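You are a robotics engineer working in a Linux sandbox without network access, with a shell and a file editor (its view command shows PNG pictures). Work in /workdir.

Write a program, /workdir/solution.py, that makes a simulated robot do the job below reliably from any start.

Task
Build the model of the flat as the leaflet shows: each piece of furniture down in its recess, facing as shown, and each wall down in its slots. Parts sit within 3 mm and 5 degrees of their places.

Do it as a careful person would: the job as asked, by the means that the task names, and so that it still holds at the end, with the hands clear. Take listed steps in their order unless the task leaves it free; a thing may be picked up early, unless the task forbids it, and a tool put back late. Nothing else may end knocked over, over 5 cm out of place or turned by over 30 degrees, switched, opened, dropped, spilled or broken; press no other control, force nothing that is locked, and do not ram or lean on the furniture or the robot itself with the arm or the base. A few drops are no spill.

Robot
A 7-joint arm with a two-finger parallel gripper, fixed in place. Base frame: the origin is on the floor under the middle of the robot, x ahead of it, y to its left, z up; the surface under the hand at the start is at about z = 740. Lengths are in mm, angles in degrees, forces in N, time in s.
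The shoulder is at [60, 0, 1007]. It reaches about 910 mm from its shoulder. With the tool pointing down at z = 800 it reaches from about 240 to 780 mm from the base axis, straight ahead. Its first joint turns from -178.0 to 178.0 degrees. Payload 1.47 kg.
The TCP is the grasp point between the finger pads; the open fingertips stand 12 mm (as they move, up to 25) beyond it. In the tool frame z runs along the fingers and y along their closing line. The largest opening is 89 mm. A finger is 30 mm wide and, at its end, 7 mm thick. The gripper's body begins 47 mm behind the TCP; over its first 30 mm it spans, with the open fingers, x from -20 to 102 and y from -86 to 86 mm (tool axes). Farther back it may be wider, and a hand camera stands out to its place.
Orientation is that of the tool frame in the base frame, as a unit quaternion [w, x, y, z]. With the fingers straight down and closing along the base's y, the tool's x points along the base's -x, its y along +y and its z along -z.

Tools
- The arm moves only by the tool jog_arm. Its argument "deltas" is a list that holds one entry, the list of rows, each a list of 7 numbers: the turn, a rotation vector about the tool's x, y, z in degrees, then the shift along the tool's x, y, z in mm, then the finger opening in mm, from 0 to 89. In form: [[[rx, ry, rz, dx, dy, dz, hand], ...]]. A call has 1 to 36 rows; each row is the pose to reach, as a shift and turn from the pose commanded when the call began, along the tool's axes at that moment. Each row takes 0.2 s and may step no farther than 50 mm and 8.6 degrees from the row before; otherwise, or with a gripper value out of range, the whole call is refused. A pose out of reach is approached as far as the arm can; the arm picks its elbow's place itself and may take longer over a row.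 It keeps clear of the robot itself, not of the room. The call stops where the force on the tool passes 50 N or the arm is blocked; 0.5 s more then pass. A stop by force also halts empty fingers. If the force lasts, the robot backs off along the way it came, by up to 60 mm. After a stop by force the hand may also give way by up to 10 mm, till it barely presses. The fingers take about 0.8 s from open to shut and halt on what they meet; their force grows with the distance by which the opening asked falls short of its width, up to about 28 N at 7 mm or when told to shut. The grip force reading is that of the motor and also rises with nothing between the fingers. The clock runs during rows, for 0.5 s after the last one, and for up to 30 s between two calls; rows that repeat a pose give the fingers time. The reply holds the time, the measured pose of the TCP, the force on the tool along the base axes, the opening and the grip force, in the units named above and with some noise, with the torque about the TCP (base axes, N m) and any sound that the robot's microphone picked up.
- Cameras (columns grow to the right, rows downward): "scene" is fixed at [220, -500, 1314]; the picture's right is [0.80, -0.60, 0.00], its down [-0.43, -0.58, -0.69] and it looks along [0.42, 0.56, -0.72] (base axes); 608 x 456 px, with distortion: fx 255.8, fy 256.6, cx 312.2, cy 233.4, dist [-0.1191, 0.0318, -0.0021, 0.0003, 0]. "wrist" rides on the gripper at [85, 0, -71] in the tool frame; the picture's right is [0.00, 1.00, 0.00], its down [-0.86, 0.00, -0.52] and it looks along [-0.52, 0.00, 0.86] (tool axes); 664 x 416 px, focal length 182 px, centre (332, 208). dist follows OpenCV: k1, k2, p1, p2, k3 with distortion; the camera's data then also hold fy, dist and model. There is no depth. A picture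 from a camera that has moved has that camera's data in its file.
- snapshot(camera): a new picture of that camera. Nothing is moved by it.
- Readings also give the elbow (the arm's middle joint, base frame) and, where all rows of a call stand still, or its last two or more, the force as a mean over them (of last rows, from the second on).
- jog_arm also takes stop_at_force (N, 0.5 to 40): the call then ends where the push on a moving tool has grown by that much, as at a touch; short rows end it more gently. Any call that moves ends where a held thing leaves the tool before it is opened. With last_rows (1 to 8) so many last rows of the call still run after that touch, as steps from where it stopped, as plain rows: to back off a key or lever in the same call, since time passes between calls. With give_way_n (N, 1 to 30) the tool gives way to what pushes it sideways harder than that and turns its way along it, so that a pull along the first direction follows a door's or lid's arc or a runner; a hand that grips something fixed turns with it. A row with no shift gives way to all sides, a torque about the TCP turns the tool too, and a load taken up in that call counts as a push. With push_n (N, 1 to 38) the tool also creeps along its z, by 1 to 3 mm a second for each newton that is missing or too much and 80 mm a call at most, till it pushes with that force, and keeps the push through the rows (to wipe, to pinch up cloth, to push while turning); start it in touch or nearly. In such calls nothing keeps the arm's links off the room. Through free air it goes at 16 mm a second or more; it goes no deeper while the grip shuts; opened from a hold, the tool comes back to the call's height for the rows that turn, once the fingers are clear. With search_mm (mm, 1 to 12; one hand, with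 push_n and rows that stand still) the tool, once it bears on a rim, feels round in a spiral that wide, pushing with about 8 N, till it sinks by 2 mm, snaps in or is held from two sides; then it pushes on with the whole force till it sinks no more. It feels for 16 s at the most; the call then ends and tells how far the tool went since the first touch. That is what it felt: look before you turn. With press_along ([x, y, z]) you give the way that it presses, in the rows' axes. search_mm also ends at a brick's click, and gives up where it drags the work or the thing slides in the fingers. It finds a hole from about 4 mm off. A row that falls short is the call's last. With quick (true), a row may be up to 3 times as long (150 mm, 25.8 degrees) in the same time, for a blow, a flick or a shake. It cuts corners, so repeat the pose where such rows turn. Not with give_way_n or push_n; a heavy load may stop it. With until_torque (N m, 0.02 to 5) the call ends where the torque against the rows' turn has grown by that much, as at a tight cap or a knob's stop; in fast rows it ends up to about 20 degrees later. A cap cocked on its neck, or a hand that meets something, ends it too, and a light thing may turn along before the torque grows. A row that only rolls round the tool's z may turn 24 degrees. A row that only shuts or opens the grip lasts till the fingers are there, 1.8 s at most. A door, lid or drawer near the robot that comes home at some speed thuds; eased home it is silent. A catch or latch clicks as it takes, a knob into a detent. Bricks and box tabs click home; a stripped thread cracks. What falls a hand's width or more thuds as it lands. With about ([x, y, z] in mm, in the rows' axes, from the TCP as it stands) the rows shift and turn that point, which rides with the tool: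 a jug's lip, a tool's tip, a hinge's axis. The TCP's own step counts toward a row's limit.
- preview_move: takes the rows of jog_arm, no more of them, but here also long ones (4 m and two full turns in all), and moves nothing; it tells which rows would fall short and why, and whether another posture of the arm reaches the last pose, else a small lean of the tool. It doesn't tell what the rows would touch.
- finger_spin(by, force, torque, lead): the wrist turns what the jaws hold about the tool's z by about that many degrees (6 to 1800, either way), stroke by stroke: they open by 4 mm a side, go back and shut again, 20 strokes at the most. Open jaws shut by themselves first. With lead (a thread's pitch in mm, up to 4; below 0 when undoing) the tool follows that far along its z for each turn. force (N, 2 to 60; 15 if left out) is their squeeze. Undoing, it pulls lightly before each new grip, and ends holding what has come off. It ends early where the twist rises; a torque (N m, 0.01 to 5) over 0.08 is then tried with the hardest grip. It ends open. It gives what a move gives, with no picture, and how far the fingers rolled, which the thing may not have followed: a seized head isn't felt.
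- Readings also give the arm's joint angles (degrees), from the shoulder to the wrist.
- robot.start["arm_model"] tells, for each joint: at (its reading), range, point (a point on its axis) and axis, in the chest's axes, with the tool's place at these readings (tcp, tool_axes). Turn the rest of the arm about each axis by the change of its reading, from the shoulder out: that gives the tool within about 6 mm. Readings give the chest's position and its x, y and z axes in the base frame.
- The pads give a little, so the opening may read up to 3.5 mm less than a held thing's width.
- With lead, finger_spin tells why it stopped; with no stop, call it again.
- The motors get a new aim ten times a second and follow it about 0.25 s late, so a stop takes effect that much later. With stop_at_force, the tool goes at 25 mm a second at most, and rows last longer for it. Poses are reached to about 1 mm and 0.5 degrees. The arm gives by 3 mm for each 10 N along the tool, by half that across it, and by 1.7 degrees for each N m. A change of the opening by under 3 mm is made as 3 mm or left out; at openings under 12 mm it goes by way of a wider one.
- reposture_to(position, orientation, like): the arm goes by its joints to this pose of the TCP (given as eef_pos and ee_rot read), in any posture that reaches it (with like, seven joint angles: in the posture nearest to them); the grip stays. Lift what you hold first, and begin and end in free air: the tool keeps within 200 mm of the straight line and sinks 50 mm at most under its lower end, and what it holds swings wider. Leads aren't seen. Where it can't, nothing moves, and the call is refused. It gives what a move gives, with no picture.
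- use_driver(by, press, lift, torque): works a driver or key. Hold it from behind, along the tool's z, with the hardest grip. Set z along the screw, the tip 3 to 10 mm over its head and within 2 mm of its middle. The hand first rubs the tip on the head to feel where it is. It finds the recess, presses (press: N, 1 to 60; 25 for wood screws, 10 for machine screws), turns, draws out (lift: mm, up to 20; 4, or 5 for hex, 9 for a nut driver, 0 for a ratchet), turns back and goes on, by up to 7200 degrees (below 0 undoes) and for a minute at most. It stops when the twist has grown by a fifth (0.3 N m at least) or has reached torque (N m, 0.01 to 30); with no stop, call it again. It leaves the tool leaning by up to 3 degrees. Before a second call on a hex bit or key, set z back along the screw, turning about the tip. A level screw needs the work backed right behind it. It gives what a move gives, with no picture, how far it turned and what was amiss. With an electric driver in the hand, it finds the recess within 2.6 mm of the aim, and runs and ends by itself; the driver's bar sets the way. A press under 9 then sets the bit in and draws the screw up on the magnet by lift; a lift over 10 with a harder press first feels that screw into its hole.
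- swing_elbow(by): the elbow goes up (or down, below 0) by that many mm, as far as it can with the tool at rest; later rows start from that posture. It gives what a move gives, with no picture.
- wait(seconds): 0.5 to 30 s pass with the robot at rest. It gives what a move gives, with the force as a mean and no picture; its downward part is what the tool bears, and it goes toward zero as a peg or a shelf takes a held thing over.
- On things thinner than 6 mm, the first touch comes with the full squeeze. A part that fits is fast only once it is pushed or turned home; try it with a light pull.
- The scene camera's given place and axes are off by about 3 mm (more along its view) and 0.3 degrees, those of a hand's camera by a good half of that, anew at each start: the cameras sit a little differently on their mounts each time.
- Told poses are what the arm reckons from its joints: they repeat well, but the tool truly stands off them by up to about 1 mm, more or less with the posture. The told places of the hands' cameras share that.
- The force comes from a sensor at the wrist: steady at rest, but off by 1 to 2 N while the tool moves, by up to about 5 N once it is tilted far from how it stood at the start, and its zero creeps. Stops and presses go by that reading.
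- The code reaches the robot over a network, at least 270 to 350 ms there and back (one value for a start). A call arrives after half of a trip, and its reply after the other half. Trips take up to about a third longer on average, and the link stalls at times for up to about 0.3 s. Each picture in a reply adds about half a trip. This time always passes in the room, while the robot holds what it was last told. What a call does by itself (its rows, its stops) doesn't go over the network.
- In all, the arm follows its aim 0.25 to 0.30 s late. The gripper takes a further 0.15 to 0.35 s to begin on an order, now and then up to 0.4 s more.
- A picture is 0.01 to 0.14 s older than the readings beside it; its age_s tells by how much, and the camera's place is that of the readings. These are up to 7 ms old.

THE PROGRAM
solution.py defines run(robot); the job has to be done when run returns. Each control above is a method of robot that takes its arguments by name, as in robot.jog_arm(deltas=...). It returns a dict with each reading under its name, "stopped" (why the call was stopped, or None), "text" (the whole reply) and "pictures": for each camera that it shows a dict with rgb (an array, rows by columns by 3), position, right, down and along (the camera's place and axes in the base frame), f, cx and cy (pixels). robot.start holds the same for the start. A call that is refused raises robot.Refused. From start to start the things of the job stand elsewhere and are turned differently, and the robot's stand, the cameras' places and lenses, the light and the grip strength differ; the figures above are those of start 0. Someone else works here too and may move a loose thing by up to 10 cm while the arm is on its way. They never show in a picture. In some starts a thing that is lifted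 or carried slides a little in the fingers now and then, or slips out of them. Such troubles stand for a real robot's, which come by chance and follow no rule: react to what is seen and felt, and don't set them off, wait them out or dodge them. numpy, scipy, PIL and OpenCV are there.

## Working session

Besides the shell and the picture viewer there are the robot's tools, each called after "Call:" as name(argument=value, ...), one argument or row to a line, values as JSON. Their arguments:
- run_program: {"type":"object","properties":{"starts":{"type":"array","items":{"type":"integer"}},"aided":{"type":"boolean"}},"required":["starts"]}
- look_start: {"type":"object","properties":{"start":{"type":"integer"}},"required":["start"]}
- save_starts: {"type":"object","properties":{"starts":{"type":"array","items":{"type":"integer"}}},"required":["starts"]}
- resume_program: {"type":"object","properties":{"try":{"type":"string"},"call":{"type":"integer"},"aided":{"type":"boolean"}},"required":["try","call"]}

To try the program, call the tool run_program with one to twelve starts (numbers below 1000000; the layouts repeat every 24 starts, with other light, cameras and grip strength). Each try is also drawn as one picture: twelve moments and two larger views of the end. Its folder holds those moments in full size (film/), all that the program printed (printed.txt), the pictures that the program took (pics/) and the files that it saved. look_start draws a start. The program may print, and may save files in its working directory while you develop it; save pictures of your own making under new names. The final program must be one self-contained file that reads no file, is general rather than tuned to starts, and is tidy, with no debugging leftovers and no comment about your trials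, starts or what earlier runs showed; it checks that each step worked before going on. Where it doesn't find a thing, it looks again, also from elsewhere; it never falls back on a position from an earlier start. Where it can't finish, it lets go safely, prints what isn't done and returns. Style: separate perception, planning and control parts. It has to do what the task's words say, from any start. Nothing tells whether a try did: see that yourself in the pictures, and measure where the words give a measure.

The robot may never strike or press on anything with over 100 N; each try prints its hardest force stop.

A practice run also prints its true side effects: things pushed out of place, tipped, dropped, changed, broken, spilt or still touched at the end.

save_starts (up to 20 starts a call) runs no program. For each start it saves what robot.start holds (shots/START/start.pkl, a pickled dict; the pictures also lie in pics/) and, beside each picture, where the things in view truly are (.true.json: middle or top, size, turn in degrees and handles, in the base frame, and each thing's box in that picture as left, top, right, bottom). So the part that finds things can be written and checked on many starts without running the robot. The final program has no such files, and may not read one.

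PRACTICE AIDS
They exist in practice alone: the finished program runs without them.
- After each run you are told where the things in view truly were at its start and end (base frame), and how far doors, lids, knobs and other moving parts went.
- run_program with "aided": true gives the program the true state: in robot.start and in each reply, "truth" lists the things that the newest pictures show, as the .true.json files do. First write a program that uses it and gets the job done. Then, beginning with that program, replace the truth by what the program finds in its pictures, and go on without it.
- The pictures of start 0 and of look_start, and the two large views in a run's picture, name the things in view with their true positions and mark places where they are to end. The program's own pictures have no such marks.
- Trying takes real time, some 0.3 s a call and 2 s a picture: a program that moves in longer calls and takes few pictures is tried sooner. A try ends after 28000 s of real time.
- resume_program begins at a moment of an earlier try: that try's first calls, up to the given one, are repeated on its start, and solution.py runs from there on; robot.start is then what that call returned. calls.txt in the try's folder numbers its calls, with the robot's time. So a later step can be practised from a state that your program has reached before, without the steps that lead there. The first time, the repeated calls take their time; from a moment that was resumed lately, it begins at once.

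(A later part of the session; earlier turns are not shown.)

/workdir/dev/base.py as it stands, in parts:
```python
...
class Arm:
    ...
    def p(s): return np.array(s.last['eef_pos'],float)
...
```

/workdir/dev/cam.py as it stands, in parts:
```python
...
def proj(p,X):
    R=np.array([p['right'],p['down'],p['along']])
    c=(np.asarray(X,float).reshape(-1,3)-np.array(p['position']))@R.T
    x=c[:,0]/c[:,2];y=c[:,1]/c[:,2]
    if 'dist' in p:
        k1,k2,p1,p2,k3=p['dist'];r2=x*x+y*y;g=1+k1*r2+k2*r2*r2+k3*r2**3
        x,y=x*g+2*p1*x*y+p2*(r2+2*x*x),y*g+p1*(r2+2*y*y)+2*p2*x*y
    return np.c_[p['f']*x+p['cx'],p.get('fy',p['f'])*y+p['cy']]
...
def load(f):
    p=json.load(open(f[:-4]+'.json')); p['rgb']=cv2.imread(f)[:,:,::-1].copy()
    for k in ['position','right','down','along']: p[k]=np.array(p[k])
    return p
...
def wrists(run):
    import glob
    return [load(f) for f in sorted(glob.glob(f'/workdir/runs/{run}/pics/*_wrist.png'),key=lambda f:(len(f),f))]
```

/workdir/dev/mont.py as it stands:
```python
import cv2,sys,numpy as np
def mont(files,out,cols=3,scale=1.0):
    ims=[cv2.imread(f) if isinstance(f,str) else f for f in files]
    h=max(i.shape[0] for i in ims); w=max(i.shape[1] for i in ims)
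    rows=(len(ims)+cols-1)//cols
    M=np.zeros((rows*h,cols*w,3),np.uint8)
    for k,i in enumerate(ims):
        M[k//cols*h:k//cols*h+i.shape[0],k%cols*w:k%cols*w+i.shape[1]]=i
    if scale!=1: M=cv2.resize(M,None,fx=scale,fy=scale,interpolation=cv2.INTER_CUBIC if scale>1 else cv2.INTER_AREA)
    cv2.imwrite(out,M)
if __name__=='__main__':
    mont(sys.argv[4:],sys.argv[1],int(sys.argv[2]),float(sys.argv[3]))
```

View /workdir/dev/m1.png

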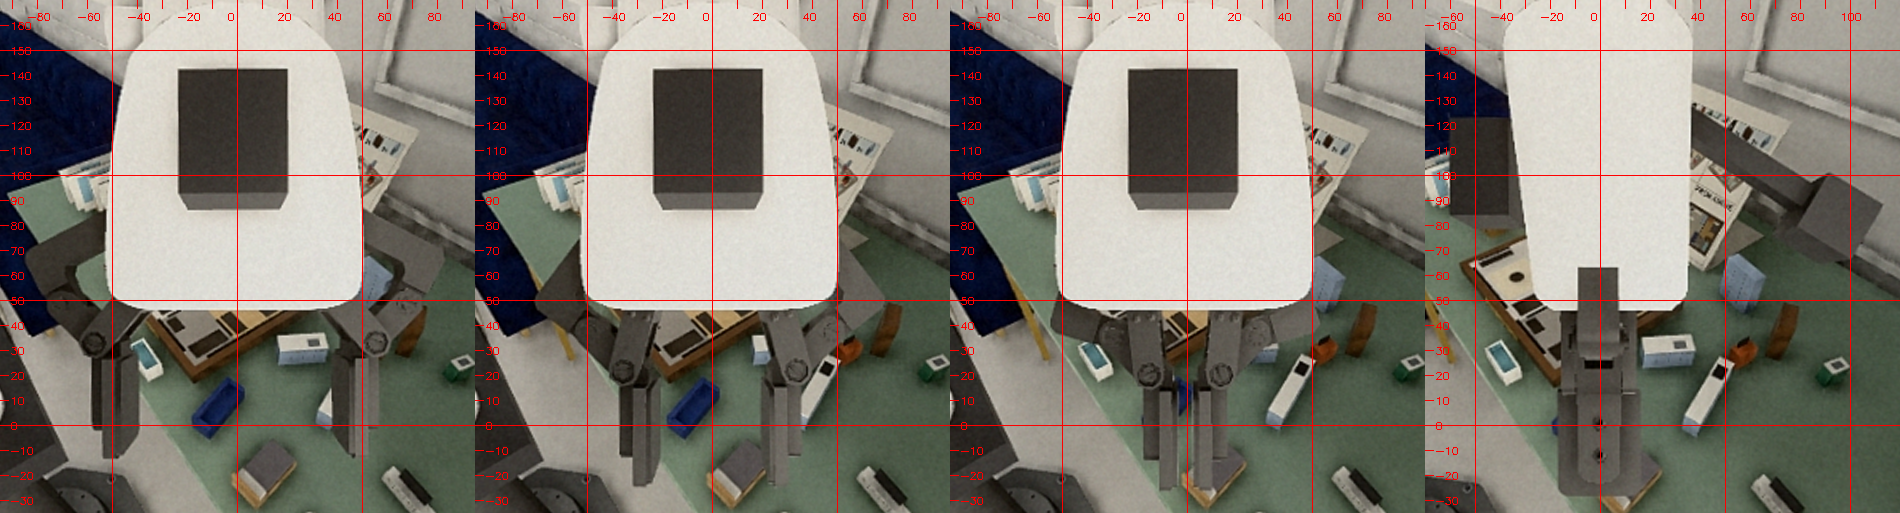

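View /workdir/dev/m2.png

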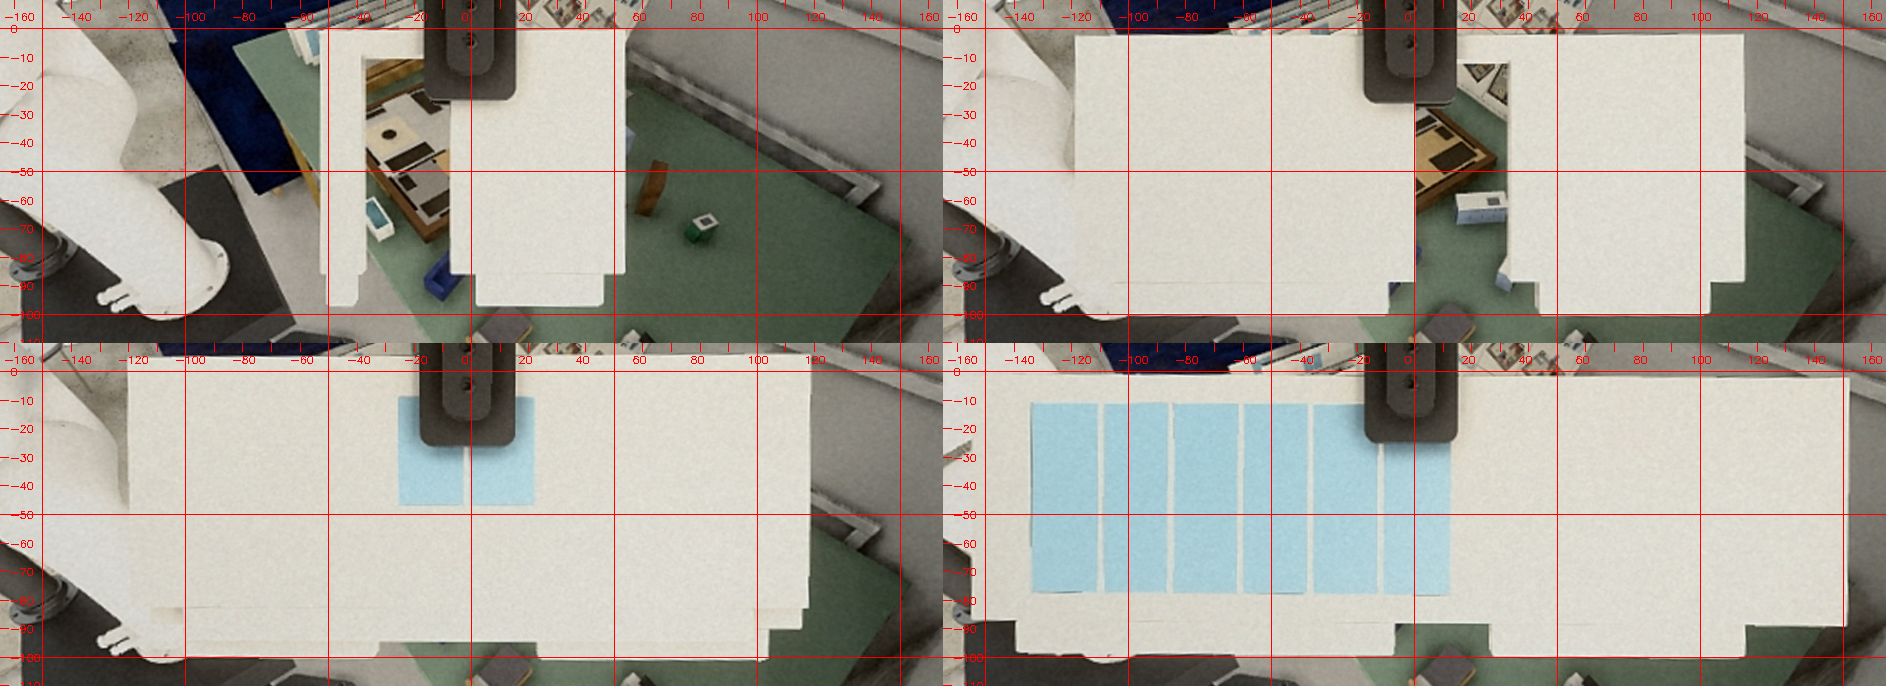

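View /workdir/dev/m3.png

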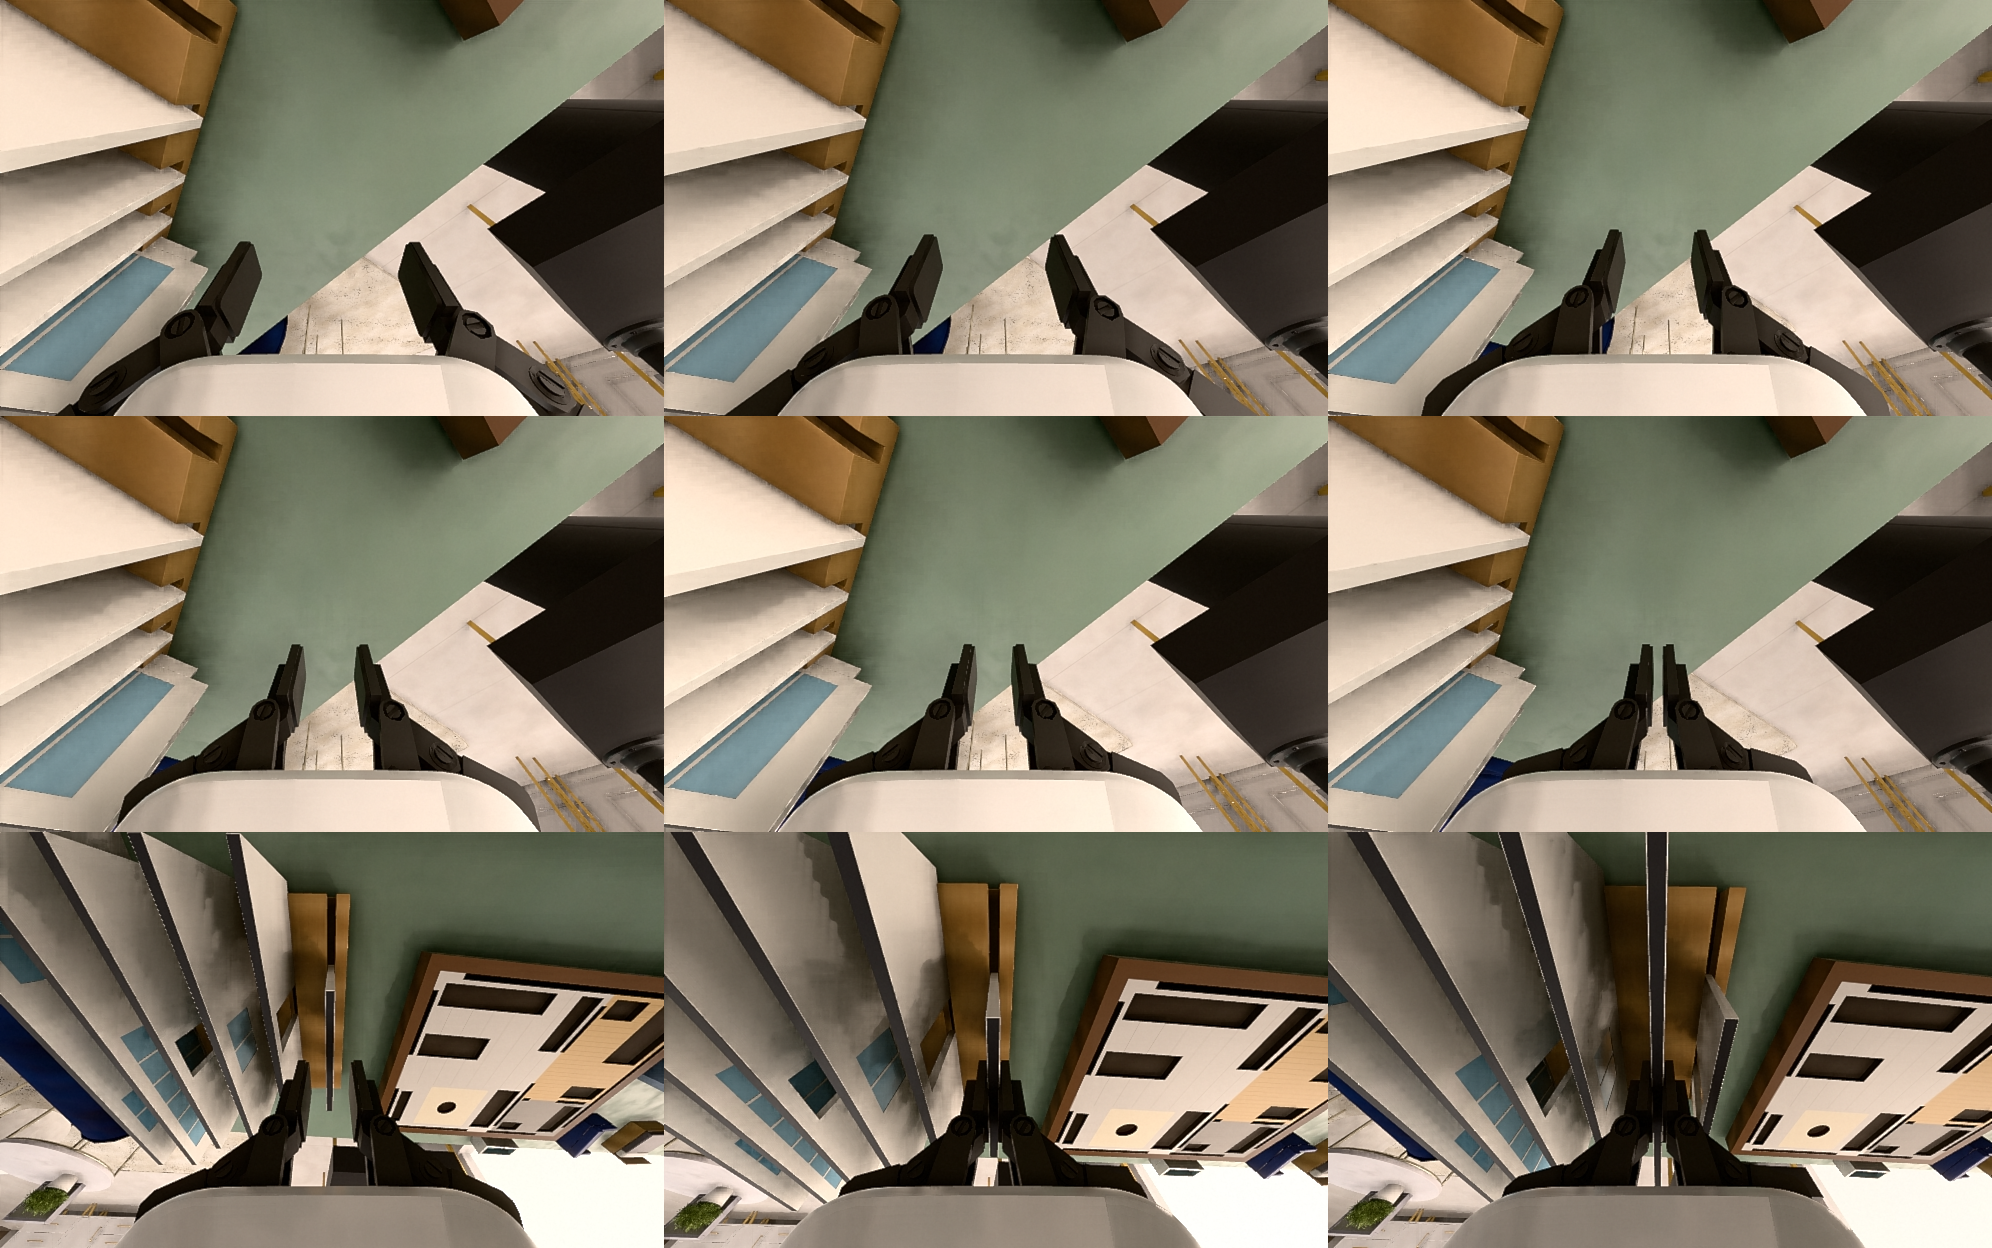

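```bash
cd /workdir; mkdir -p src; cat > src/a_geometry.py <<'E'
"""Builds the model flat: furniture into its recesses, then the walls into their slots.

Parts: geometry, the kit (what the leaflet shows), perception, planning, control, the job.
Lengths are in mm, angles in degrees, forces in N. Poses are 4 x 4 matrices.
"""
import itertools
from dataclasses import dataclass, field

import cv2
import numpy as np
from scipy import ndimage
from scipy.spatial.transform import Rotation

# ======================================================================================
# Geometry
# ======================================================================================

UP = np.array([0.0, 0.0, 1.0])


def shift(x=0.0, y=0.0, z=0.0):
    pose = np.eye(4)
    pose[:3, 3] = x, y, z
    return pose


def turn(x=0.0, y=0.0, z=0.0):
    """The pose that turns by this rotation vector."""
    pose = np.eye(4)
    pose[:3, :3] = cv2.Rodrigues(np.radians([float(x), float(y), float(z)]))[0]
    return pose


def twist(step):
    """The pose for a rotation vector and a shift, given as six numbers."""
    return shift(*step[3:]) @ turn(*step[:3])


def untwist(pose):
    return np.r_[Rotation.from_matrix(pose[:3, :3]).as_rotvec(degrees=True), pose[:3, 3]]


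def inverse(pose):
    back = np.eye(4)
    back[:3, :3] = pose[:3, :3].T
    back[:3, 3] = -pose[:3, :3].T @ pose[:3, 3]
    return back


def carry(pose, points):
    return np.asarray(points, float) @ pose[:3, :3].T + pose[:3, 3]


def heading(pose):
    return float(np.degrees(np.arctan2(pose[1, 0], pose[0, 0])))


def lean(pose):
    """The angle between the pose's z axis and the vertical."""
    return float(np.degrees(np.arccos(np.clip(pose[2, 2], -1, 1))))


def level(pose, z=None):
    """The upright pose nearest to this one, if wanted at another height."""
    return shift(pose[0, 3], pose[1, 3], pose[2, 3] if z is None else z) @ turn(z=heading(pose))


def apart(a, b):
    """The distance and the angle between two poses."""
    step = untwist(inverse(a) @ b)
    return float(np.linalg.norm(step[3:])), float(np.linalg.norm(step[:3]))


def between(a, b, part):
    return a @ twist(untwist(inverse(a) @ b) * part)


def unit(vectors):
    return vectors / np.maximum(np.linalg.norm(vectors, axis=-1, keepdims=True), 1e-9)


def spread(low, high, step):
    """Evenly spaced numbers between two ends, about a step apart."""
    count = max(1, int(round((high - low) / step)))
    return low + (np.arange(count) + 0.5) * (high - low) / count


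class Boxes:
    """A set of oriented boxes, for lines of sight and for clearances."""

    def __init__(self, axes=(), centres=(), halves=()):
        self.axes = np.reshape(axes, (-1, 3, 3)).astype(float)
        self.centres = np.reshape(centres, (-1, 3)).astype(float)
        self.halves = np.reshape(halves, (-1, 3)).astype(float)

    @classmethod
    def spanning(cls, *spans):
        """Boxes along the axes, each given as x0, x1, y0, y1, z0, z1."""
        spans = np.reshape(spans, (-1, 3, 2)).astype(float)
        return cls([np.eye(3)] * len(spans), spans.mean(2), np.abs(np.diff(spans)[..., 0]) / 2)

    def __len__(self):
        return len(self.centres)

    def __add__(self, other):
        return Boxes(np.r_[self.axes, other.axes], np.r_[self.centres, other.centres],
                     np.r_[self.halves, other.halves])

    def at(self, pose):
        return Boxes(pose[:3, :3] @ self.axes, carry(pose, self.centres), self.halves)

    def grown(self, margin):
        return Boxes(self.axes, self.centres, np.maximum(self.halves + margin, 0.01))

    def corners(self):
        signs = np.array(list(itertools.product((-1, 1), repeat=3)))
        reach = np.einsum("bij,bkj->bki", self.axes, self.halves[:, None] * signs)
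        return (self.centres[:, None] + reach).reshape(-1, 3)

    def hide(self, points, eye):
        """Which of the points can't be seen from the eye."""
        if not len(self) or not len(points):
            return np.zeros(len(points), bool)
        start = np.einsum("bi,bij->bj", eye - self.centres, self.axes)[:, None]
        way = (points - eye) @ self.axes
        way = np.where(np.abs(way) < 1e-9, 1e-9, way)
        middle, reach = -start / way, self.halves[:, None] / np.abs(way)
        enter, leave = (middle - reach).max(2), (middle + reach).min(2)
        return ((enter < leave) & (leave > 0) & (enter < 1)).any(0)

    def gap(self, other, far=60.0):
        """The clearance to other boxes, at most `far`; below zero where they overlap."""
        if not len(self) or not len(other):
            return far
        offset = other.centres[None] - self.centres[:, None]
        radii = np.linalg.norm(self.halves, axis=1)[:, None] + np.linalg.norm(other.halves, axis=1)
        i, j = np.nonzero(np.linalg.norm(offset, axis=2) - radii < far)
        if not len(i):
            return far
        a, b = self.axes[i].transpose(0, 2, 1), other.axes[j].transpose(0, 2, 1)
        crossed = np.cross(a[:, :, None], b[:, None]).reshape(-1, 9, 3)
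        ways = unit(np.concatenate([a, b, crossed], 1))
        extent = (np.abs(ways @ self.axes[i]) @ self.halves[i][..., None]
                  + np.abs(ways @ other.axes[j]) @ other.halves[j][..., None])[..., 0]
        gaps = np.abs(ways @ offset[i, j][..., None])[..., 0] - extent
        gaps[np.linalg.norm(ways, axis=2) < 0.5] = -np.inf
        return float(min(far, gaps.max(1).min()))
E
cat > dev/plate0.py <<'E'
import sys; sys.path.insert(0,'/workdir/dev')
from cam import *
import time
np.set_printoptions(precision=0,suppress=True,linewidth=220)
REC=[(-85,103,120,24),(-105,40,80,32),(15,80,24,70),(62,104,38,22),(122,75,46,80),(119,-20,52,24),(10,-69,34,88),(-137,-75,16,70),(60,-105,34,20),(130,-82,30,66),(-65,-70,25,25),
(-153,65,6,83),(-153,-71,6,71),(153,0,6,200),(0,123,260,6),(-72,-123,135,6),(75,-123,90,6),(35,76,6,61),(35,-57,6,99),(118,-40,46,6)]
def tmpl():
    x,y=np.meshgrid(np.arange(-230,230.1),np.arange(-230,230.1))
    m=(abs(x)<170)&(abs(y)<140);t=np.where((abs(x)<156)&(abs(y)<126),1,.3)
    t[(x>35)&(abs(x)<156)&(abs(y)<126)]=.8;t[(x>35)&(abs(x)<156)&(y>-126)&(y<-40)]=.6
    for cx,cy,w,h in REC: t[(abs(x-cx)<w/2)&(abs(y-cy)<h/2)]=.1
    return cv2.GaussianBlur(t.astype('f4'),(0,0),2.5),m.astype('f4')
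Tm,M=tmpl();res=5
def find(p):
    xs=np.arange(-300,1000,res);ys=np.arange(-900,900,res)
    X=np.stack([*np.meshgrid(xs,ys),np.full((len(ys),len(xs)),766.)],-1)
    uv=proj(p,X).reshape(len(ys),len(xs),2).astype('f4');c=(X-p['position'])@p['along']
    ok=((c>0.4*np.linalg.norm(X-p['position'],axis=2))&(uv[...,0]>0)&(uv[...,0]<p['rgb'].shape[1]-1)&(uv[...,1]>0)&(uv[...,1]<p['rgb'].shape[0]-1))
    g=cv2.remap(cv2.GaussianBlur(p['rgb'].mean(2).astype('f4'),(0,0),.8),uv[...,0],uv[...,1],1);g=np.where(ok,g,g[ok].mean()).astype('f4')
    best=(-1,)
    for a in np.arange(0,360,3):
        A=cv2.getRotationMatrix2D((230,230),-float(a),1/res);A[:,2]+=46-230
        t=cv2.warpAffine(Tm,A,(93,93));m=(cv2.warpAffine(M,A,(93,93))>.5).astype('f4');n=m.sum();k=(t-(t*m).sum()/n)*m;k/=np.linalg.norm(k)
        s=cv2.filter2D(g,-1,k)/np.sqrt(np.maximum(cv2.filter2D(g*g,-1,m)-cv2.filter2D(g,-1,m)**2/n,0)+n*25)
        i,j=np.unravel_index(s.argmax(),s.shape)
        if s[i,j]>best[0]: best=(s[i,j],xs[j],ys[i],a)
    return best
out={}
for s in range(24):
    d=start(s);t0=time.time();b=[find(d['pictures'][c]) for c in ('scene','wrist')]
    T={}
    for c in ['scene','wrist']:
        for t in json.load(open(f'shots/{s}/pics/000_{c}.true.json'))['things']: T[t['name'][6:]]=t
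    _,x,y,a=max(b);ca,sa=np.cos(np.radians(a)),np.sin(np.radians(a))
    loc=lambda c:np.array([(c[0]-x)*ca+(c[1]-y)*sa,-(c[0]-x)*sa+(c[1]-y)*ca])
    F=np.array([loc(t['centre']) for n,t in T.items() if 'wall' not in n and n not in ('base','t')])
    far=sorted([(int(np.hypot(t['centre'][0]-60,t['centre'][1])),n) for n,t in T.items()])[::-1]
    near=min(np.hypot(t['centre'][0]-60,t['centre'][1]) for t in T.values())
    w=T['side wall'];out[s]=(float(x),float(y),float(a))
    print(s,[(round(float(v[0]),2),int(v[1]),int(v[2]),int(v[3])) for v in b],'F',F.min(0),F.max(0),'rack',loc(w['centre']),(w['yaw']-a)%360,len({t['yaw'] for n,t in T.items() if 'wall' in n}),'robot',loc([60,0]),far[:3],int(near),T['sofa']['foot_top_z'][0],[n for n in T if n in ('base','t','balcony wall')])
json.dump(out,open('dev/plates.json','w'))
E
python3 dev/plate0.py
```

```text
0 [(0.94, 520, 5, 270), (0.97, 515, -5, 270)] F [  82. -178.] [483. 238.] rack [-343.   62.] 95.0 1 robot [  -5. -455.] [(793, 'washstand'), (736, 'wardrobe'), (725, 'larder')] 290 740.0 []
1 [(0.93, 335, 405, 315), (0.95, 330, 400, 315)] F [  33. -183.] [455. 291.] rack [-318.   85.] 78.0 1 robot [  92. -474.] [(787, 'back wall'), (777, 'washstand'), (723, 'entrance wall')] 295 740.0 []
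2 [(0.96, 365, 365, 315), (0.75, 365, 365, 315)] F [ 209. -167.] [509. 278.] rack [-304.   -6.] 93.0 1 robot [  42. -474.] [(773, 'larder'), (761, 'coffee table'), (714, 'washstand')] 369 740.0 []
3 [(0.96, 475, 5, 270), (0.93, 470, 0, 270)] F [ 234. -183.] [507. 218.] rack [-305.   12.] 92.0 1 robot [   5. -415.] [(710, 'wardrobe'), (701, 'coffee table'), (664, 'larder')] 394 740.0 []
4 [(0.94, 365, 430, 315), (0.95, 365, 435, 315)] F [ 143. -190.] [533. 193.] rack [-301.   31.] 87.0 1 robot [  92. -523.] [(759, 'back wall'), (728, 'washstand'), (705, 'entrance wall')] 344 740.0 []
5 [(0.97, 470, 50, 270), (0.95, 470, 50, 270)] F [  68. -192.] [554. 182.] rack [-327.   32.] 108.0 1 robot [  50. -410.] [(700, 'desk'), (645, 'kitchen counter'), (637, 'back wall')] 235 740.0 []
6 [(0.95, 365, 435, 315), (0.96, 365, 435, 315)] F [ 170. -146.] [544. 178.] rack [-322.  -22.] 89.0 1 robot [  92. -523.] [(734, 'back wall'), (705, 'larder'), (705, 'coffee table')] 417 740.0 []
7 [(0.96, 440, 360, 315), (0.89, 435, 370, 315)] F [  88. -184.] [540. 187.] rack [-323.   21.] 93.0 1 robot [ -14. -523.] [(797, 'kitchen counter'), (764, 'bathtub'), (742, 'washstand')] 354 740.0 []
8 [(0.93, 465, 60, 270), (0.96, 470, 45, 270)] F [  -8. -188.] [517. 230.] rack [-346.   56.] 81.0 1 robot [  45. -410.] [(703, 'back wall'), (696, 'bed'), (679, 'tv unit')] 306 740.0 []
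9 [(0.93, 580, -50, 270), (0.94, 570, -50, 270)] F [  55. -182.] [468. 249.] rack [-317.   75.] 108.0 1 robot [ -50. -510.] [(848, 'kitchen counter'), (817, 'washstand'), (722, 'tv unit')] 562 740.0 []
10 [(0.95, 470, 50, 270), (0.86, 465, 45, 270)] F [ 155. -181.] [522. 261.] rack [-330.   76.] 111.0 1 robot [  50. -410.] [(740, 'kitchen counter'), (671, 'washstand'), (662, 'back wall')] 265 740.0 []
11 [(0.97, 520, 100, 270), (0.96, 515, 100, 270)] F [ 162. -159.] [503. 197.] rack [-338.  -13.] 88.0 1 robot [ 100. -460.] [(723, 'kitchen island'), (716, 'back wall'), (675, 'bed')] 342 740.0 []
12 [(0.95, 460, 50, 270), (0.96, 465, 45, 270)] F [  26. -186.] [497. 208.] rack [-308.  -13.] 79.0 1 robot [  45. -405.] [(681, 'kitchen counter'), (631, 'bathtub'), (627, 'back wall')] 241 740.0 []
13 [(0.97, 370, 370, 315), (0.92, 360, 365, 315)] F [ 185. -184.] [507. 243.] rack [-323.  -12.] 98.0 1 robot [  42. -481.] [(777, 'bed'), (729, 'desk'), (727, 'bathtub')] 329 740.0 []
14 [(0.97, 470, 10, 270), (0.95, 465, 0, 270)] F [ 172. -161.] [524. 213.] rack [-294.   82.] 102.0 1 robot [  10. -410.] [(745, 'coffee table'), (721, 'washstand'), (688, 'larder')] 410 740.0 []
15 [(0.94, 370, 435, 315), (0.91, 365, 435, 315)] F [  28. -191.] [524. 176.] rack [-322.   13.] 98.0 1 robot [  88. -527.] [(745, 'back wall'), (703, 'larder'), (698, 'entrance wall')] 341 740.0 []
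16 [(0.96, 470, 5, 270), (0.96, 465, 0, 270)] F [ 252. -140.] [527. 296.] rack [-339.   45.] 89.0 1 robot [   0. -405.] [(759, 'kitchen counter'), (708, 'coffee table'), (681, 'washstand')] 452 740.0 []
17 [(0.97, 405, 330, 315), (0.96, 400, 330, 315)] F [  64. -166.] [491. 220.] rack [-315.   41.] 101.0 1 robot [ -11. -477.] [(845, 'bathtub'), (741, 'larder'), (723, 'washstand')] 476 740.0 []
18 [(0.94, 470, 105, 270), (0.95, 465, 100, 270)] F [ 111. -166.] [546. 199.] rack [-339.   42.] 77.0 1 robot [ 100. -405.] [(730, 'back wall'), (660, 'entrance wall'), (646, 'washstand')] 292 740.0 []
19 [(0.95, 470, 50, 270), (0.93, 465, 50, 270)] F [ 223. -181.] [543. 243.] rack [-327.   73.] 87.0 1 robot [  50. -410.] [(698, 'desk'), (697, 'back wall'), (639, 'entrance wall')] 287 740.0 []
20 [(0.96, 465, -40, 270), (0.9, 470, -50, 270)] F [ 239. -164.] [539. 259.] rack [-315.   79.] 111.0 1 robot [ -40. -405.] [(784, 'kitchen island'), (700, 'wardrobe'), (659, 'tv unit')] 406 740.0 []
21 [(0.95, 365, 360, 315), (0.87, 360, 365, 315)] F [ 118. -143.] [505. 298.] rack [-331.   72.] 109.0 1 robot [  39. -470.] [(795, 'larder'), (751, 'kitchen counter'), (714, 'coffee table')] 382 740.0 []
22 [(0.97, 365, 365, 315), (0.94, 360, 365, 315)] F [  67. -162.] [480. 259.] rack [-310.   59.] 99.0 1 robot [  42. -474.] [(784, 'kitchen counter'), (767, 'coffee table'), (696, 'back wall')] 424 740.0 []
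23 [(0.96, 475, 50, 270), (0.96, 465, 50, 270)] F [  46. -131.] [511. 250.] rack [-308.    3.] 78.0 1 robot [  50. -405.] [(754, 'desk'), (646, 'coffee table'), (643, 'back wall')] 313 740.0 []
```

```bash
cd /workdir; cat > src/b_kit.py <<'E'


# ======================================================================================
# The kit: the parts' shapes, and their places as the leaflet shows them
# ======================================================================================

class Shape:
    """A thing made of coloured blocks (colour, x0, x1, y0, y1, z0, z1), standing on z = 0.

    Its front looks along -y. `paint` lies flush in the blocks' faces. From these come the
    sample points on its edges and faces that pictures are compared with.
    """

    def __init__(self, blocks, paint=(), step=3.0):
        self.blocks = Boxes.spanning(*[block[1:] for block in blocks])
        corners = self.blocks.corners()
        self.low, self.high = corners.min(0), corners.max(0)
        self.size = self.high - self.low
        self.hull = Boxes.spanning(np.c_[self.low, self.high])
        self.colour_names = np.array([block[0] for block in [*blocks, *paint]] + [""])
        self.spans = np.reshape([block[1:] for block in [*blocks, *paint]], (-1, 3, 2))
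        self.edge_points, self.edge_ways = self._sample_edges(step)
        self.edge_light = np.zeros_like(self.edge_ways)
        self.face_points, self.face_normals, self.face_colours = self._sample_faces(step)

    def colour_at(self, points):
        inside = ((points[:, None] > self.spans[..., 0])
                  & (points[:, None] < self.spans[..., 1])).all(2)
        last = inside.shape[1] - 1 - inside[:, ::-1].argmax(1)
        return self.colour_names[np.where(inside.any(1), last, -1)]

    def _sample_edges(self, step):
        points, ways, axes = [], [], np.eye(3)
        for span, (a, b, c) in itertools.product(self.spans, [(0, 1, 2), (1, 2, 0), (2, 0, 1)]):
            if span[a, 1] - span[a, 0] < 4:
                continue
            for u, v in itertools.product(span[b], span[c]):
                line = np.outer(spread(span[a, 0] + 1, span[a, 1] - 1, step), axes[a])
                line += u * axes[b] + v * axes[c]
                around = np.array([self.colour_at(line + 0.1 * (i * axes[b] + j * axes[c]))
                                   for i in (-1, 1) for j in (-1, 1)]).T
                real = [list(row).count("") % 2 == 1 or ("" in row and len(set(row)) > 2)
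                        for row in around]
                points += list(line[real])
                ways += [axes[a]] * sum(real)
        points, first = np.unique(np.round(points, 2), axis=0, return_index=True)
        return points, np.array(ways)[first]

    def _sample_faces(self, step):
        points, normals = [], []
        for span, axis, side in itertools.product(self.spans[:len(self.blocks)], range(3), (0, 1)):
            ticks = [[span[k, side]] if k == axis else spread(*span[k], step) for k in range(3)]
            grid = np.array(list(itertools.product(*ticks)))
            normal = np.eye(3)[axis] * (2 * side - 1)
            bare = grid[self.colour_at(grid + 0.1 * normal) == ""]
            points += list(bare)
            normals += [normal] * len(bare)
        points, normals = np.array(points), np.array(normals)
        return points, normals, self.colour_at(points - 0.1 * normals)


RECESSES = [(-85, 103, 120, 24), (-105, 40, 80, 32), (15, 80, 24, 70), (62, 104, 38, 22),
            (122, 75, 46, 80), (119, -20, 52, 24), (10, -69, 34, 88), (-137, -75, 16, 70),
            (60, -105, 34, 20), (130, -82, 30, 66)]
ROUND_RECESS = (-65, -70, 14)
SLOTS = [(-153, 65.5, 5.7, 83), (-153, -71.5, 5.7, 71), (153, 0, 5.7, 200), (0, 123, 260, 5.7),
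         (-72.5, -123, 135, 5.7), (75, -123, 90, 5.7), (35, 76.5, 5.7, 61), (35, -57.5, 5.7, 99),
         (46, -40, 10, 5.7), (118, -40, 46, 5.7)]
PLATE_SIZE = (340, 280, 26)
FLOOR_SIZE = (312, 252)


class Plate:
    """The model's base. Its origin is the middle of its top, x to the right, y to the back."""

    def __init__(self):
        length, width, height = PLATE_SIZE
        self.blocks = self.hull = Boxes.spanning(
            (-length / 2, length / 2, -width / 2, width / 2, -height, 0))
        points, light = [], []
        for x, y, *size in RECESSES + SLOTS:
            for axis, sign in itertools.product((0, 1), (-1, 1)):
                outward, along = np.eye(3)[axis] * sign, np.eye(3)[1 - axis]
                reach = size[1 - axis] / 2 - 1.5
                for place in spread(-reach, reach, 4):
                    points.append([x, y, 0] + outward * (size[axis] / 2 + 0.25) + along * place)
                    light.append(outward)
        x, y, radius = ROUND_RECESS
        for angle in spread(0, 2 * np.pi, 0.3):
            light.append([np.cos(angle), np.sin(angle), 0])
            points.append([x, y, 0] + np.multiply(light[-1], radius + 0.25))
        points, light = np.array(points), np.array(light)
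        on_floor = (np.abs(points + light)[:, :2] < np.divide(FLOOR_SIZE, 2)).all(1)
        self.edge_points, self.edge_light = points[on_floor], light[on_floor]
        self.edge_ways = np.cross(UP, self.edge_light)

    @staticmethod
    def brightness(x, y):
        """How light the empty plate is at these places, from 0 to 1."""
        floor = (np.abs(x) < FLOOR_SIZE[0] / 2) & (np.abs(y) < FLOOR_SIZE[1] / 2)
        light = np.where(floor, np.where(x < 35, 1.0, np.where(y > -40, 0.8, 0.6)), 0.3)
        for cx, cy, length, width in RECESSES + SLOTS:
            light[(np.abs(x - cx) < length / 2) & (np.abs(y - cy) < width / 2)] = 0.1
        light[np.hypot(x - ROUND_RECESS[0], y - ROUND_RECESS[1]) < ROUND_RECESS[2]] = 0.1
        return light


PLATE = Plate()
E
cat > src/c_vision.py <<'E'


# ======================================================================================
# Perception: pictures, and poses from edges
# ======================================================================================

class View:
    """A picture with its camera. A wrist picture also knows the hand that stands in it."""

    def __init__(self, picture, tool=None, opening=None):
        self.rgb = np.asarray(picture["rgb"], np.uint8)
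        self.told = shift(*picture["position"])
        axes = np.array([picture["right"], picture["down"], picture["along"]], float).T
        self.told[:3, :3] = Rotation.from_matrix(axes).as_matrix()
        self.pose = self.told
        self.focal = np.array([picture["f"], picture.get("fy", picture["f"])], float)
        self.centre = np.array([picture["cx"], picture["cy"]], float) - 0.5
        self.distortion = np.array(picture.get("dist", np.zeros(5)), float)
        self.tool = tool
        self.hand = Boxes() if tool is None else hand_outline(opening).at(tool)

    @property
    def eye(self):
        return self.pose[:3, 3]

    def project(self, points):
        """The pixels of these points; far outside the picture for those behind the camera."""
        local = (points - self.eye) @ self.pose[:3, :3]
        ahead = local[..., 2] > 0.3 * np.linalg.norm(local, axis=-1)
        flat = local[..., :2] / np.where(ahead, local[..., 2], 1e9)[..., None]
        if self.distortion.any():
            k1, k2, p1, p2, k3 = self.distortion
            x, y = flat[..., 0], flat[..., 1]
            r2 = x * x + y * y
            gain = 1 + r2 * (k1 + r2 * (k2 + r2 * k3))
            flat = np.stack([x * gain + 2 * p1 * x * y + p2 * (r2 + 2 * x * x),
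                             y * gain + 2 * p2 * x * y + p1 * (r2 + 2 * y * y)], -1)
        return np.where(ahead[..., None], flat * self.focal + self.centre, -1e4)

    def frames(self, pixels, margin=2):
        size = np.array(self.rgb.shape[1::-1])
        return ((pixels > margin) & (pixels < size - 1 - margin)).all(-1)

    def sees(self, points, screens):
        """Which points lie in the picture, hidden neither by the screens nor by the hand."""
        seen = self.frames(self.project(points))
        seen[seen] = ~(screens + self.hand).hide(points[seen], self.eye)
        return seen


def read_pixels(image, pixels):
    """The image's values at these pixels, in between them too."""
    pixels = np.asarray(pixels, np.float32)
    if pixels.ndim == 2:
        return read_pixels(image, pixels[:, None])[:, 0]
    return cv2.remap(image, pixels[..., 0], pixels[..., 1], cv2.INTER_LINEAR,
                     borderMode=cv2.BORDER_REPLICATE)


@dataclass
class Fit:
    """A pose that was fitted to edges: how many were in view and what share of them agree."""
    pose: np.ndarray
    count: int = 0
    share: float = 0.0


def find_edges(view, shape, pose, screens, window):
    """Looks across each visible edge of the shape for the edge in the picture.

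    Gives the edge points, the pixel normals, the pixels found and their weights.
    """
    points = carry(pose, shape.edge_points)
    seen = view.sees(points, screens + shape.blocks.grown(-0.05).at(pose))
    points, axes = points[seen], pose[:3, :3].T
    pixels = view.project(points)
    along = view.project(points + 0.1 * shape.edge_ways[seen] @ axes) - pixels
    stretch = np.linalg.norm(along, axis=1) / 0.1
    along = unit(along)
    normals = along[:, ::-1] * [1, -1]
    if not len(points):
        return points, normals, pixels, np.zeros(0)
    offsets = np.arange(-2 * window - 4, 2 * window + 5) / 2
    lines = pixels[:, None] + offsets[:, None] * normals[:, None]
    image = view.rgb.astype(np.float32)
    profile = sum(read_pixels(image, lines + k * along[:, None]) for k in (-1, 0, 1)) / 3
    slope = 2 * ndimage.gaussian_filter1d(profile, 1.0, axis=1, order=1, mode="nearest")
    lighter = view.project(points + 0.1 * shape.edge_light[seen] @ axes) - pixels
    sign = np.sign((lighter * normals).sum(1))[:, None]
    strength = np.where(sign == 0, np.sqrt((slope ** 2).mean(2)), sign * slope.mean(2))
    inner = strength[:, 1:-1]
    peaks = (inner >= strength[:, :-2]) & (inner > strength[:, 2:]) & (inner > 0)
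    peaks &= np.abs(offsets[1:-1]) <= window
    appeal = peaks * np.sqrt(np.abs(inner)) * np.exp(-0.5 * (offsets[1:-1] / window) ** 2)
    best, rows = appeal.argmax(1) + 1, np.arange(len(points))
    before, top, after = (strength[rows, best + k] for k in (-1, 0, 1))
    found = offsets[best] + 0.25 * (before - after) / np.minimum(before - 2 * top + after, -1e-6)
    weights = peaks.any(1) * top ** 2 / (top ** 2 + 36) * np.minimum(1, stretch / 0.8)
    return shape.edge_points[seen], normals, pixels + found[:, None] * normals, weights


def fit_pose(shape, pose, views, slack, screens=Boxes(), windows=(5, 3, 2, 1.5), anchor=None):
    """Moves the shape until its edges lie on those in the pictures.

    `slack` tells how far it may be expected to turn about and shift along its own axes,
    counted from `anchor`.
    """
    anchor = pose if anchor is None else anchor
    stiffness = 1 / np.maximum(slack, 1e-3) ** 2
    nudges = [twist(step) for step in 0.01 * np.eye(6)]
    for window in windows:
        found = [find_edges(view, shape, pose, screens, window) for view in views]
        weights = np.concatenate([edges[3] for edges in found])
        if len(weights) < 6:
            return Fit(pose)

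        def misses(trial):
            return np.concatenate([((view.project(carry(trial, points)) - pixels) * normals).sum(1)
                                   for view, (points, normals, pixels, _) in zip(views, found)])

        for _ in range(3):
            miss = misses(pose)
            slopes = np.array([misses(pose @ nudge) - miss for nudge in nudges]).T / 0.01
            trust = weights / (1 + (miss / (0.3 * window)) ** 2) ** 2
            normal = slopes.T @ (slopes * trust[:, None]) + np.diag(stiffness)
            pull = slopes.T @ (trust * miss) + stiffness * untwist(inverse(anchor) @ pose)
            pose = pose @ twist(-np.linalg.solve(normal, pull))
    agree = (np.abs(misses(pose)) < 0.8) & (weights > 0.15)
    return Fit(pose, len(weights), float(agree.mean()))


def find_plate(view, height):
    """The plate's rough pose and how well it matches, from its pattern of recesses."""
    cell, half = 5.0, 46
    xs, ys = np.arange(-400, 1100, cell), np.arange(-1000, 1000, cell)
    pixels = view.project(np.stack([*np.meshgrid(xs, ys), np.full((len(ys), len(xs)), height)], -1))
    grey = cv2.GaussianBlur(view.rgb.mean(2).astype(np.float32), (0, 0), 0.8)
    ground = np.where(view.frames(pixels), read_pixels(grey, pixels), np.float32(grey.mean()))
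    fine = np.arange(-half * cell, half * cell + 1)
    pattern = cv2.GaussianBlur(PLATE.brightness(*np.meshgrid(fine, fine)), (0, 0), cell / 2)
    x, y = np.meshgrid(fine[::int(cell)], fine[::int(cell)])
    best = (-1.0, None)
    for yaw in range(0, 360, 3):
        local = np.stack([x, y], -1) @ turn(z=yaw)[:2, :2]
        mask = (np.abs(local) < np.divide(PLATE_SIZE[:2], 2)).all(2).astype(np.float32)
        kernel = read_pixels(pattern, local + half * cell)
        kernel = (kernel - kernel[mask > 0].mean()) * mask
        energy = cv2.filter2D(ground ** 2, -1, mask) - cv2.filter2D(ground, -1, mask) ** 2 / mask.sum()
        match = (cv2.filter2D(ground, -1, kernel / np.linalg.norm(kernel))
                 / np.sqrt(np.maximum(energy, 0) + 25 * mask.sum()))
        row, column = np.unravel_index(match.argmax(), match.shape)
        if match[row, column] > best[0]:
            best = (float(match[row, column]), shift(xs[column], ys[row], height) @ turn(z=yaw))
    return best


def calibrate_mount(views, sightings, height=None):
    """How the wrist camera truly sits on its mount, and the plate's pose.

    Each sighting is the plate's pose in the frame of that view's camera; `height` is that of
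    the plate's top where it has been felt.
    """
    first = level(views[0].told @ sightings[0])

    def unpack(numbers):
        return twist(numbers[:6]), first @ shift(*numbers[6:9]) @ turn(z=numbers[9])

    def misses(numbers):
        mount, plate = unpack(numbers)
        rows = [untwist(inverse(plate) @ view.told @ mount @ sighting) / np.repeat([0.06, 0.4], 3)
                for view, sighting in zip(views, sightings)]
        rows.append(numbers[:6] / np.repeat([0.25, 2.0], 3))
        rows.append([0.0 if height is None else (plate[2, 3] - height) / 0.3])
        return np.concatenate(rows)

    return unpack(least_squares(misses, np.zeros(10), loss="soft_l1").x)
E
cat > src/b2_hand.py <<'E'


# ======================================================================================
# The hand's shape
# ======================================================================================

WIDEST = 89.0
CAMERA_PLACE = np.array([85.0, 0.0, -71.0])


def tip_reach(opening):
    """How far the fingertips stand beyond the TCP."""
    return float(np.interp(opening, [0, 6, 16, 24, 34, 46, 55, 70, 89],
                           [24.1, 24.6, 25.1, 25.1, 24.5, 23.2, 21.8, 18.5, 12.2]))


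def finger_boxes(opening):
    tip, inner = tip_reach(opening), opening / 2
    spans = []
    for side in (-1, 1):
        for half, near, far, low, high in [(15.5, 0, 7, 0, 40), (8.5, 7, 11.5, 9, 40),
                                           (13, 1, 19, 38, 66), (9, 17, 34, 43, 72),
                                           (9, 32, 50, 52, 92)]:
            spans.append((-half, half, side * (inner + near), side * (inner + far),
                          tip - high, tip - low))
    return Boxes.spanning(*spans)


PALM = Boxes.spanning((-26, 35, -52, 52, -100, -46.5))
HAND_BODY = PALM + Boxes.spanning((-40, 40, -52, 52, -190, -85), (-62, -30, -22, 22, -128, -83),
                                  (35, 80, -10, 10, -128, -78), (76, 112, -18, 18, -102, -58),
                                  (-55, 55, -55, 55, -300, -190))


def hand_boxes(opening):
    return finger_boxes(opening) + HAND_BODY


def hand_outline(opening):
    """What of the hand stands in the wrist camera's way, with room for the mount's play."""
    return (finger_boxes(opening) + PALM).grown(np.array([2.5, 2.0, 2.5]))
E
sed -i 's/^from scipy import ndimage/from scipy import ndimage\nfrom scipy.optimize import least_squares/' src/a_geometry.py
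cat > build.sh <<'E'
#!/bin/bash
cd /workdir; cat $(ls src/*.py | LC_ALL=C sort) > dev/lib.py; cat dev/lib.py "$@" > solution.py
E
chmod +x build.sh; mv src/b2_hand.py src/b_zhand.py; ./build.sh
cat > dev/util.py <<'E'
import sys; sys.path.insert(0,'/workdir/dev')
from lib import *
import cam, json, glob, pickle, time
from mont import mont
np.set_printoptions(precision=2,suppress=True,linewidth=220)
_cam=shift(85,0,-71); _cam[:3,:3]=np.array([[0,1,0],[-0.8563,0,-0.5165],[-0.5165,0,0.8563]]).T
def wview(p,opening=89):
    v=View(p); return View(p,v.told@inverse(_cam),opening)
def draw(view,items,screens=Boxes(),scale=2):
    im=cv2.resize(view.rgb[:,:,::-1].copy(),None,fx=scale,fy=scale,interpolation=cv2.INTER_CUBIC)
    for sh,po in items:
        P=carry(po,sh.edge_points); P=P[view.sees(P,screens+sh.blocks.grown(-.05).at(po))]
        for u in (view.project(P)+.5)*scale-.5: cv2.circle(im,(int(round(u[0]*16)),int(round(u[1]*16))),12,(0,0,255),-1,cv2.LINE_AA,4)
    return im
def face(view,pose,o,ex,ey,xr,yr,res,grid=True):
    xs=np.arange(xr[0],xr[1],res); ys=np.arange(yr[1],yr[0],-res)
    X=carry(pose,np.array(o)+xs[None,:,None]*np.array(ex)+ys[:,None,None]*np.array(ey))
    uv=view.project(X).astype('f4'); im=cv2.remap(view.rgb[:,:,::-1].copy(),uv[...,0],uv[...,1],cv2.INTER_CUBIC)
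    if grid:
        for x in range(int(np.ceil(xr[0]/10))*10,int(xr[1])+1,10):
            for y in range(int(np.ceil(yr[0]/10))*10,int(yr[1])+1,10):
                cv2.drawMarker(im,(int(round((x-xr[0])/res)),int(round((yr[1]-y)/res))),(0,0,255) if x or y else (255,0,255),0,5)
    return im
def truth0(s):
    T={}
    for c in ['scene','wrist']:
        for t in json.load(open(f'/workdir/shots/{s%24}/pics/000_{c}.true.json'))['things']: T[t['name'][6:]]=shift(*t['centre'][:2],t['foot_top_z'][0])@turn(z=t['yaw'])
    return T
E
cat > dev/t1.py <<'E'
from util import *
V=[wview(p) for p in cam.wrists('006_start0')[1:]]+[wview(p) for p in cam.wrists('004_start0')[1:]]+[wview(p) for p in cam.wrists('007_start0')[1:]]
P0=shift(518,0,766)@turn(z=-90);vs=[];ss=[]
for v in V[:4]+V[-15:-7]:
    t0=time.time();f=fit_pose(PLATE,P0,[v],[1,1,1,5,5,5],windows=(6,4,2,1.5)); print(f.count,round(f.share,2),untwist(inverse(P0)@f.pose),round(time.time()-t0,2))
    if f.count>300: vs.append(v);ss.append(inverse(v.pose)@f.pose)
for h in (None,766):
    M,P=calibrate_mount(vs,ss,h);print(untwist(M),untwist(P))
for v,s in zip(vs,ss): print(untwist(inverse(P)@v.told@M@s))
for v in V: v.pose=v.told@M
pickle.dump(V,open('dev/V0.pkl','wb'))
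E
python3 dev/t1.py
```

```text
571 1.0 [-0.21  0.07 -0.11  1.41 -0.1   1.61] 0.02
532 1.0 [-0.15 -0.06 -0.1  -0.58  0.08  1.78] 0.02
535 1.0 [ 0.04  0.07 -0.09 -0.94 -2.22  1.4 ] 0.02
576 1.0 [-0.13  0.23 -0.12  0.85 -2.28  1.7 ] 0.02
0 0.0 [0. 0. 0. 0. 0. 0.] 0.0
710 1.0 [-0.21  0.03 -0.11  1.77 -0.26  1.42] 0.02
495 1.0 [-0.17 -0.01 -0.09  2.11 -0.23  1.16] 0.02
509 1.0 [-0.22  0.03 -0.11  2.02  0.26  1.17] 0.02
515 1.0 [-0.17  0.01 -0.09  1.5   0.55  1.85] 0.02
484 1.0 [-0.21 -0.02 -0.09  1.69 -0.02  1.71] 0.02
798 1.0 [-0.14  0.02 -0.11  1.52 -0.68  1.69] 0.02
782 1.0 [-0.15  0.   -0.07  1.56 -0.66  1.71] 0.02
[-0.17  0.08 -0.15  1.25 -1.37 -0.72] [  0.     0.   -89.93 516.92  -0.26 767.63]
[-0.17  0.08 -0.15  1.25 -2.2   0.65] [  0.     0.   -89.93 516.91  -0.25 766.03]
[-0.03  0.06 -0.01 -0.06  0.05 -0.11]
[-0.14  0.11 -0.    0.09 -0.05  0.06]
[-0.13  0.07  0.01  0.03 -0.19 -0.32]
[-0.13  0.05 -0.02 -0.34  0.02 -0.02]
[-0.04  0.02 -0.01 -0.01 -0.1   0.03]
[-0.   -0.01  0.01  0.18 -0.08 -0.09]
[-0.05  0.02 -0.01  0.1  -0.03 -0.09]
[ 0.01  0.    0.01 -0.05  0.26  0.19]
[-0.03 -0.03  0.01  0.13  0.12  0.08]
[ 0.03  0.01 -0.01 -0.08 -0.17  0.11]
[ 0.02 -0.01  0.03 -0.04  0.22  0.16]
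```

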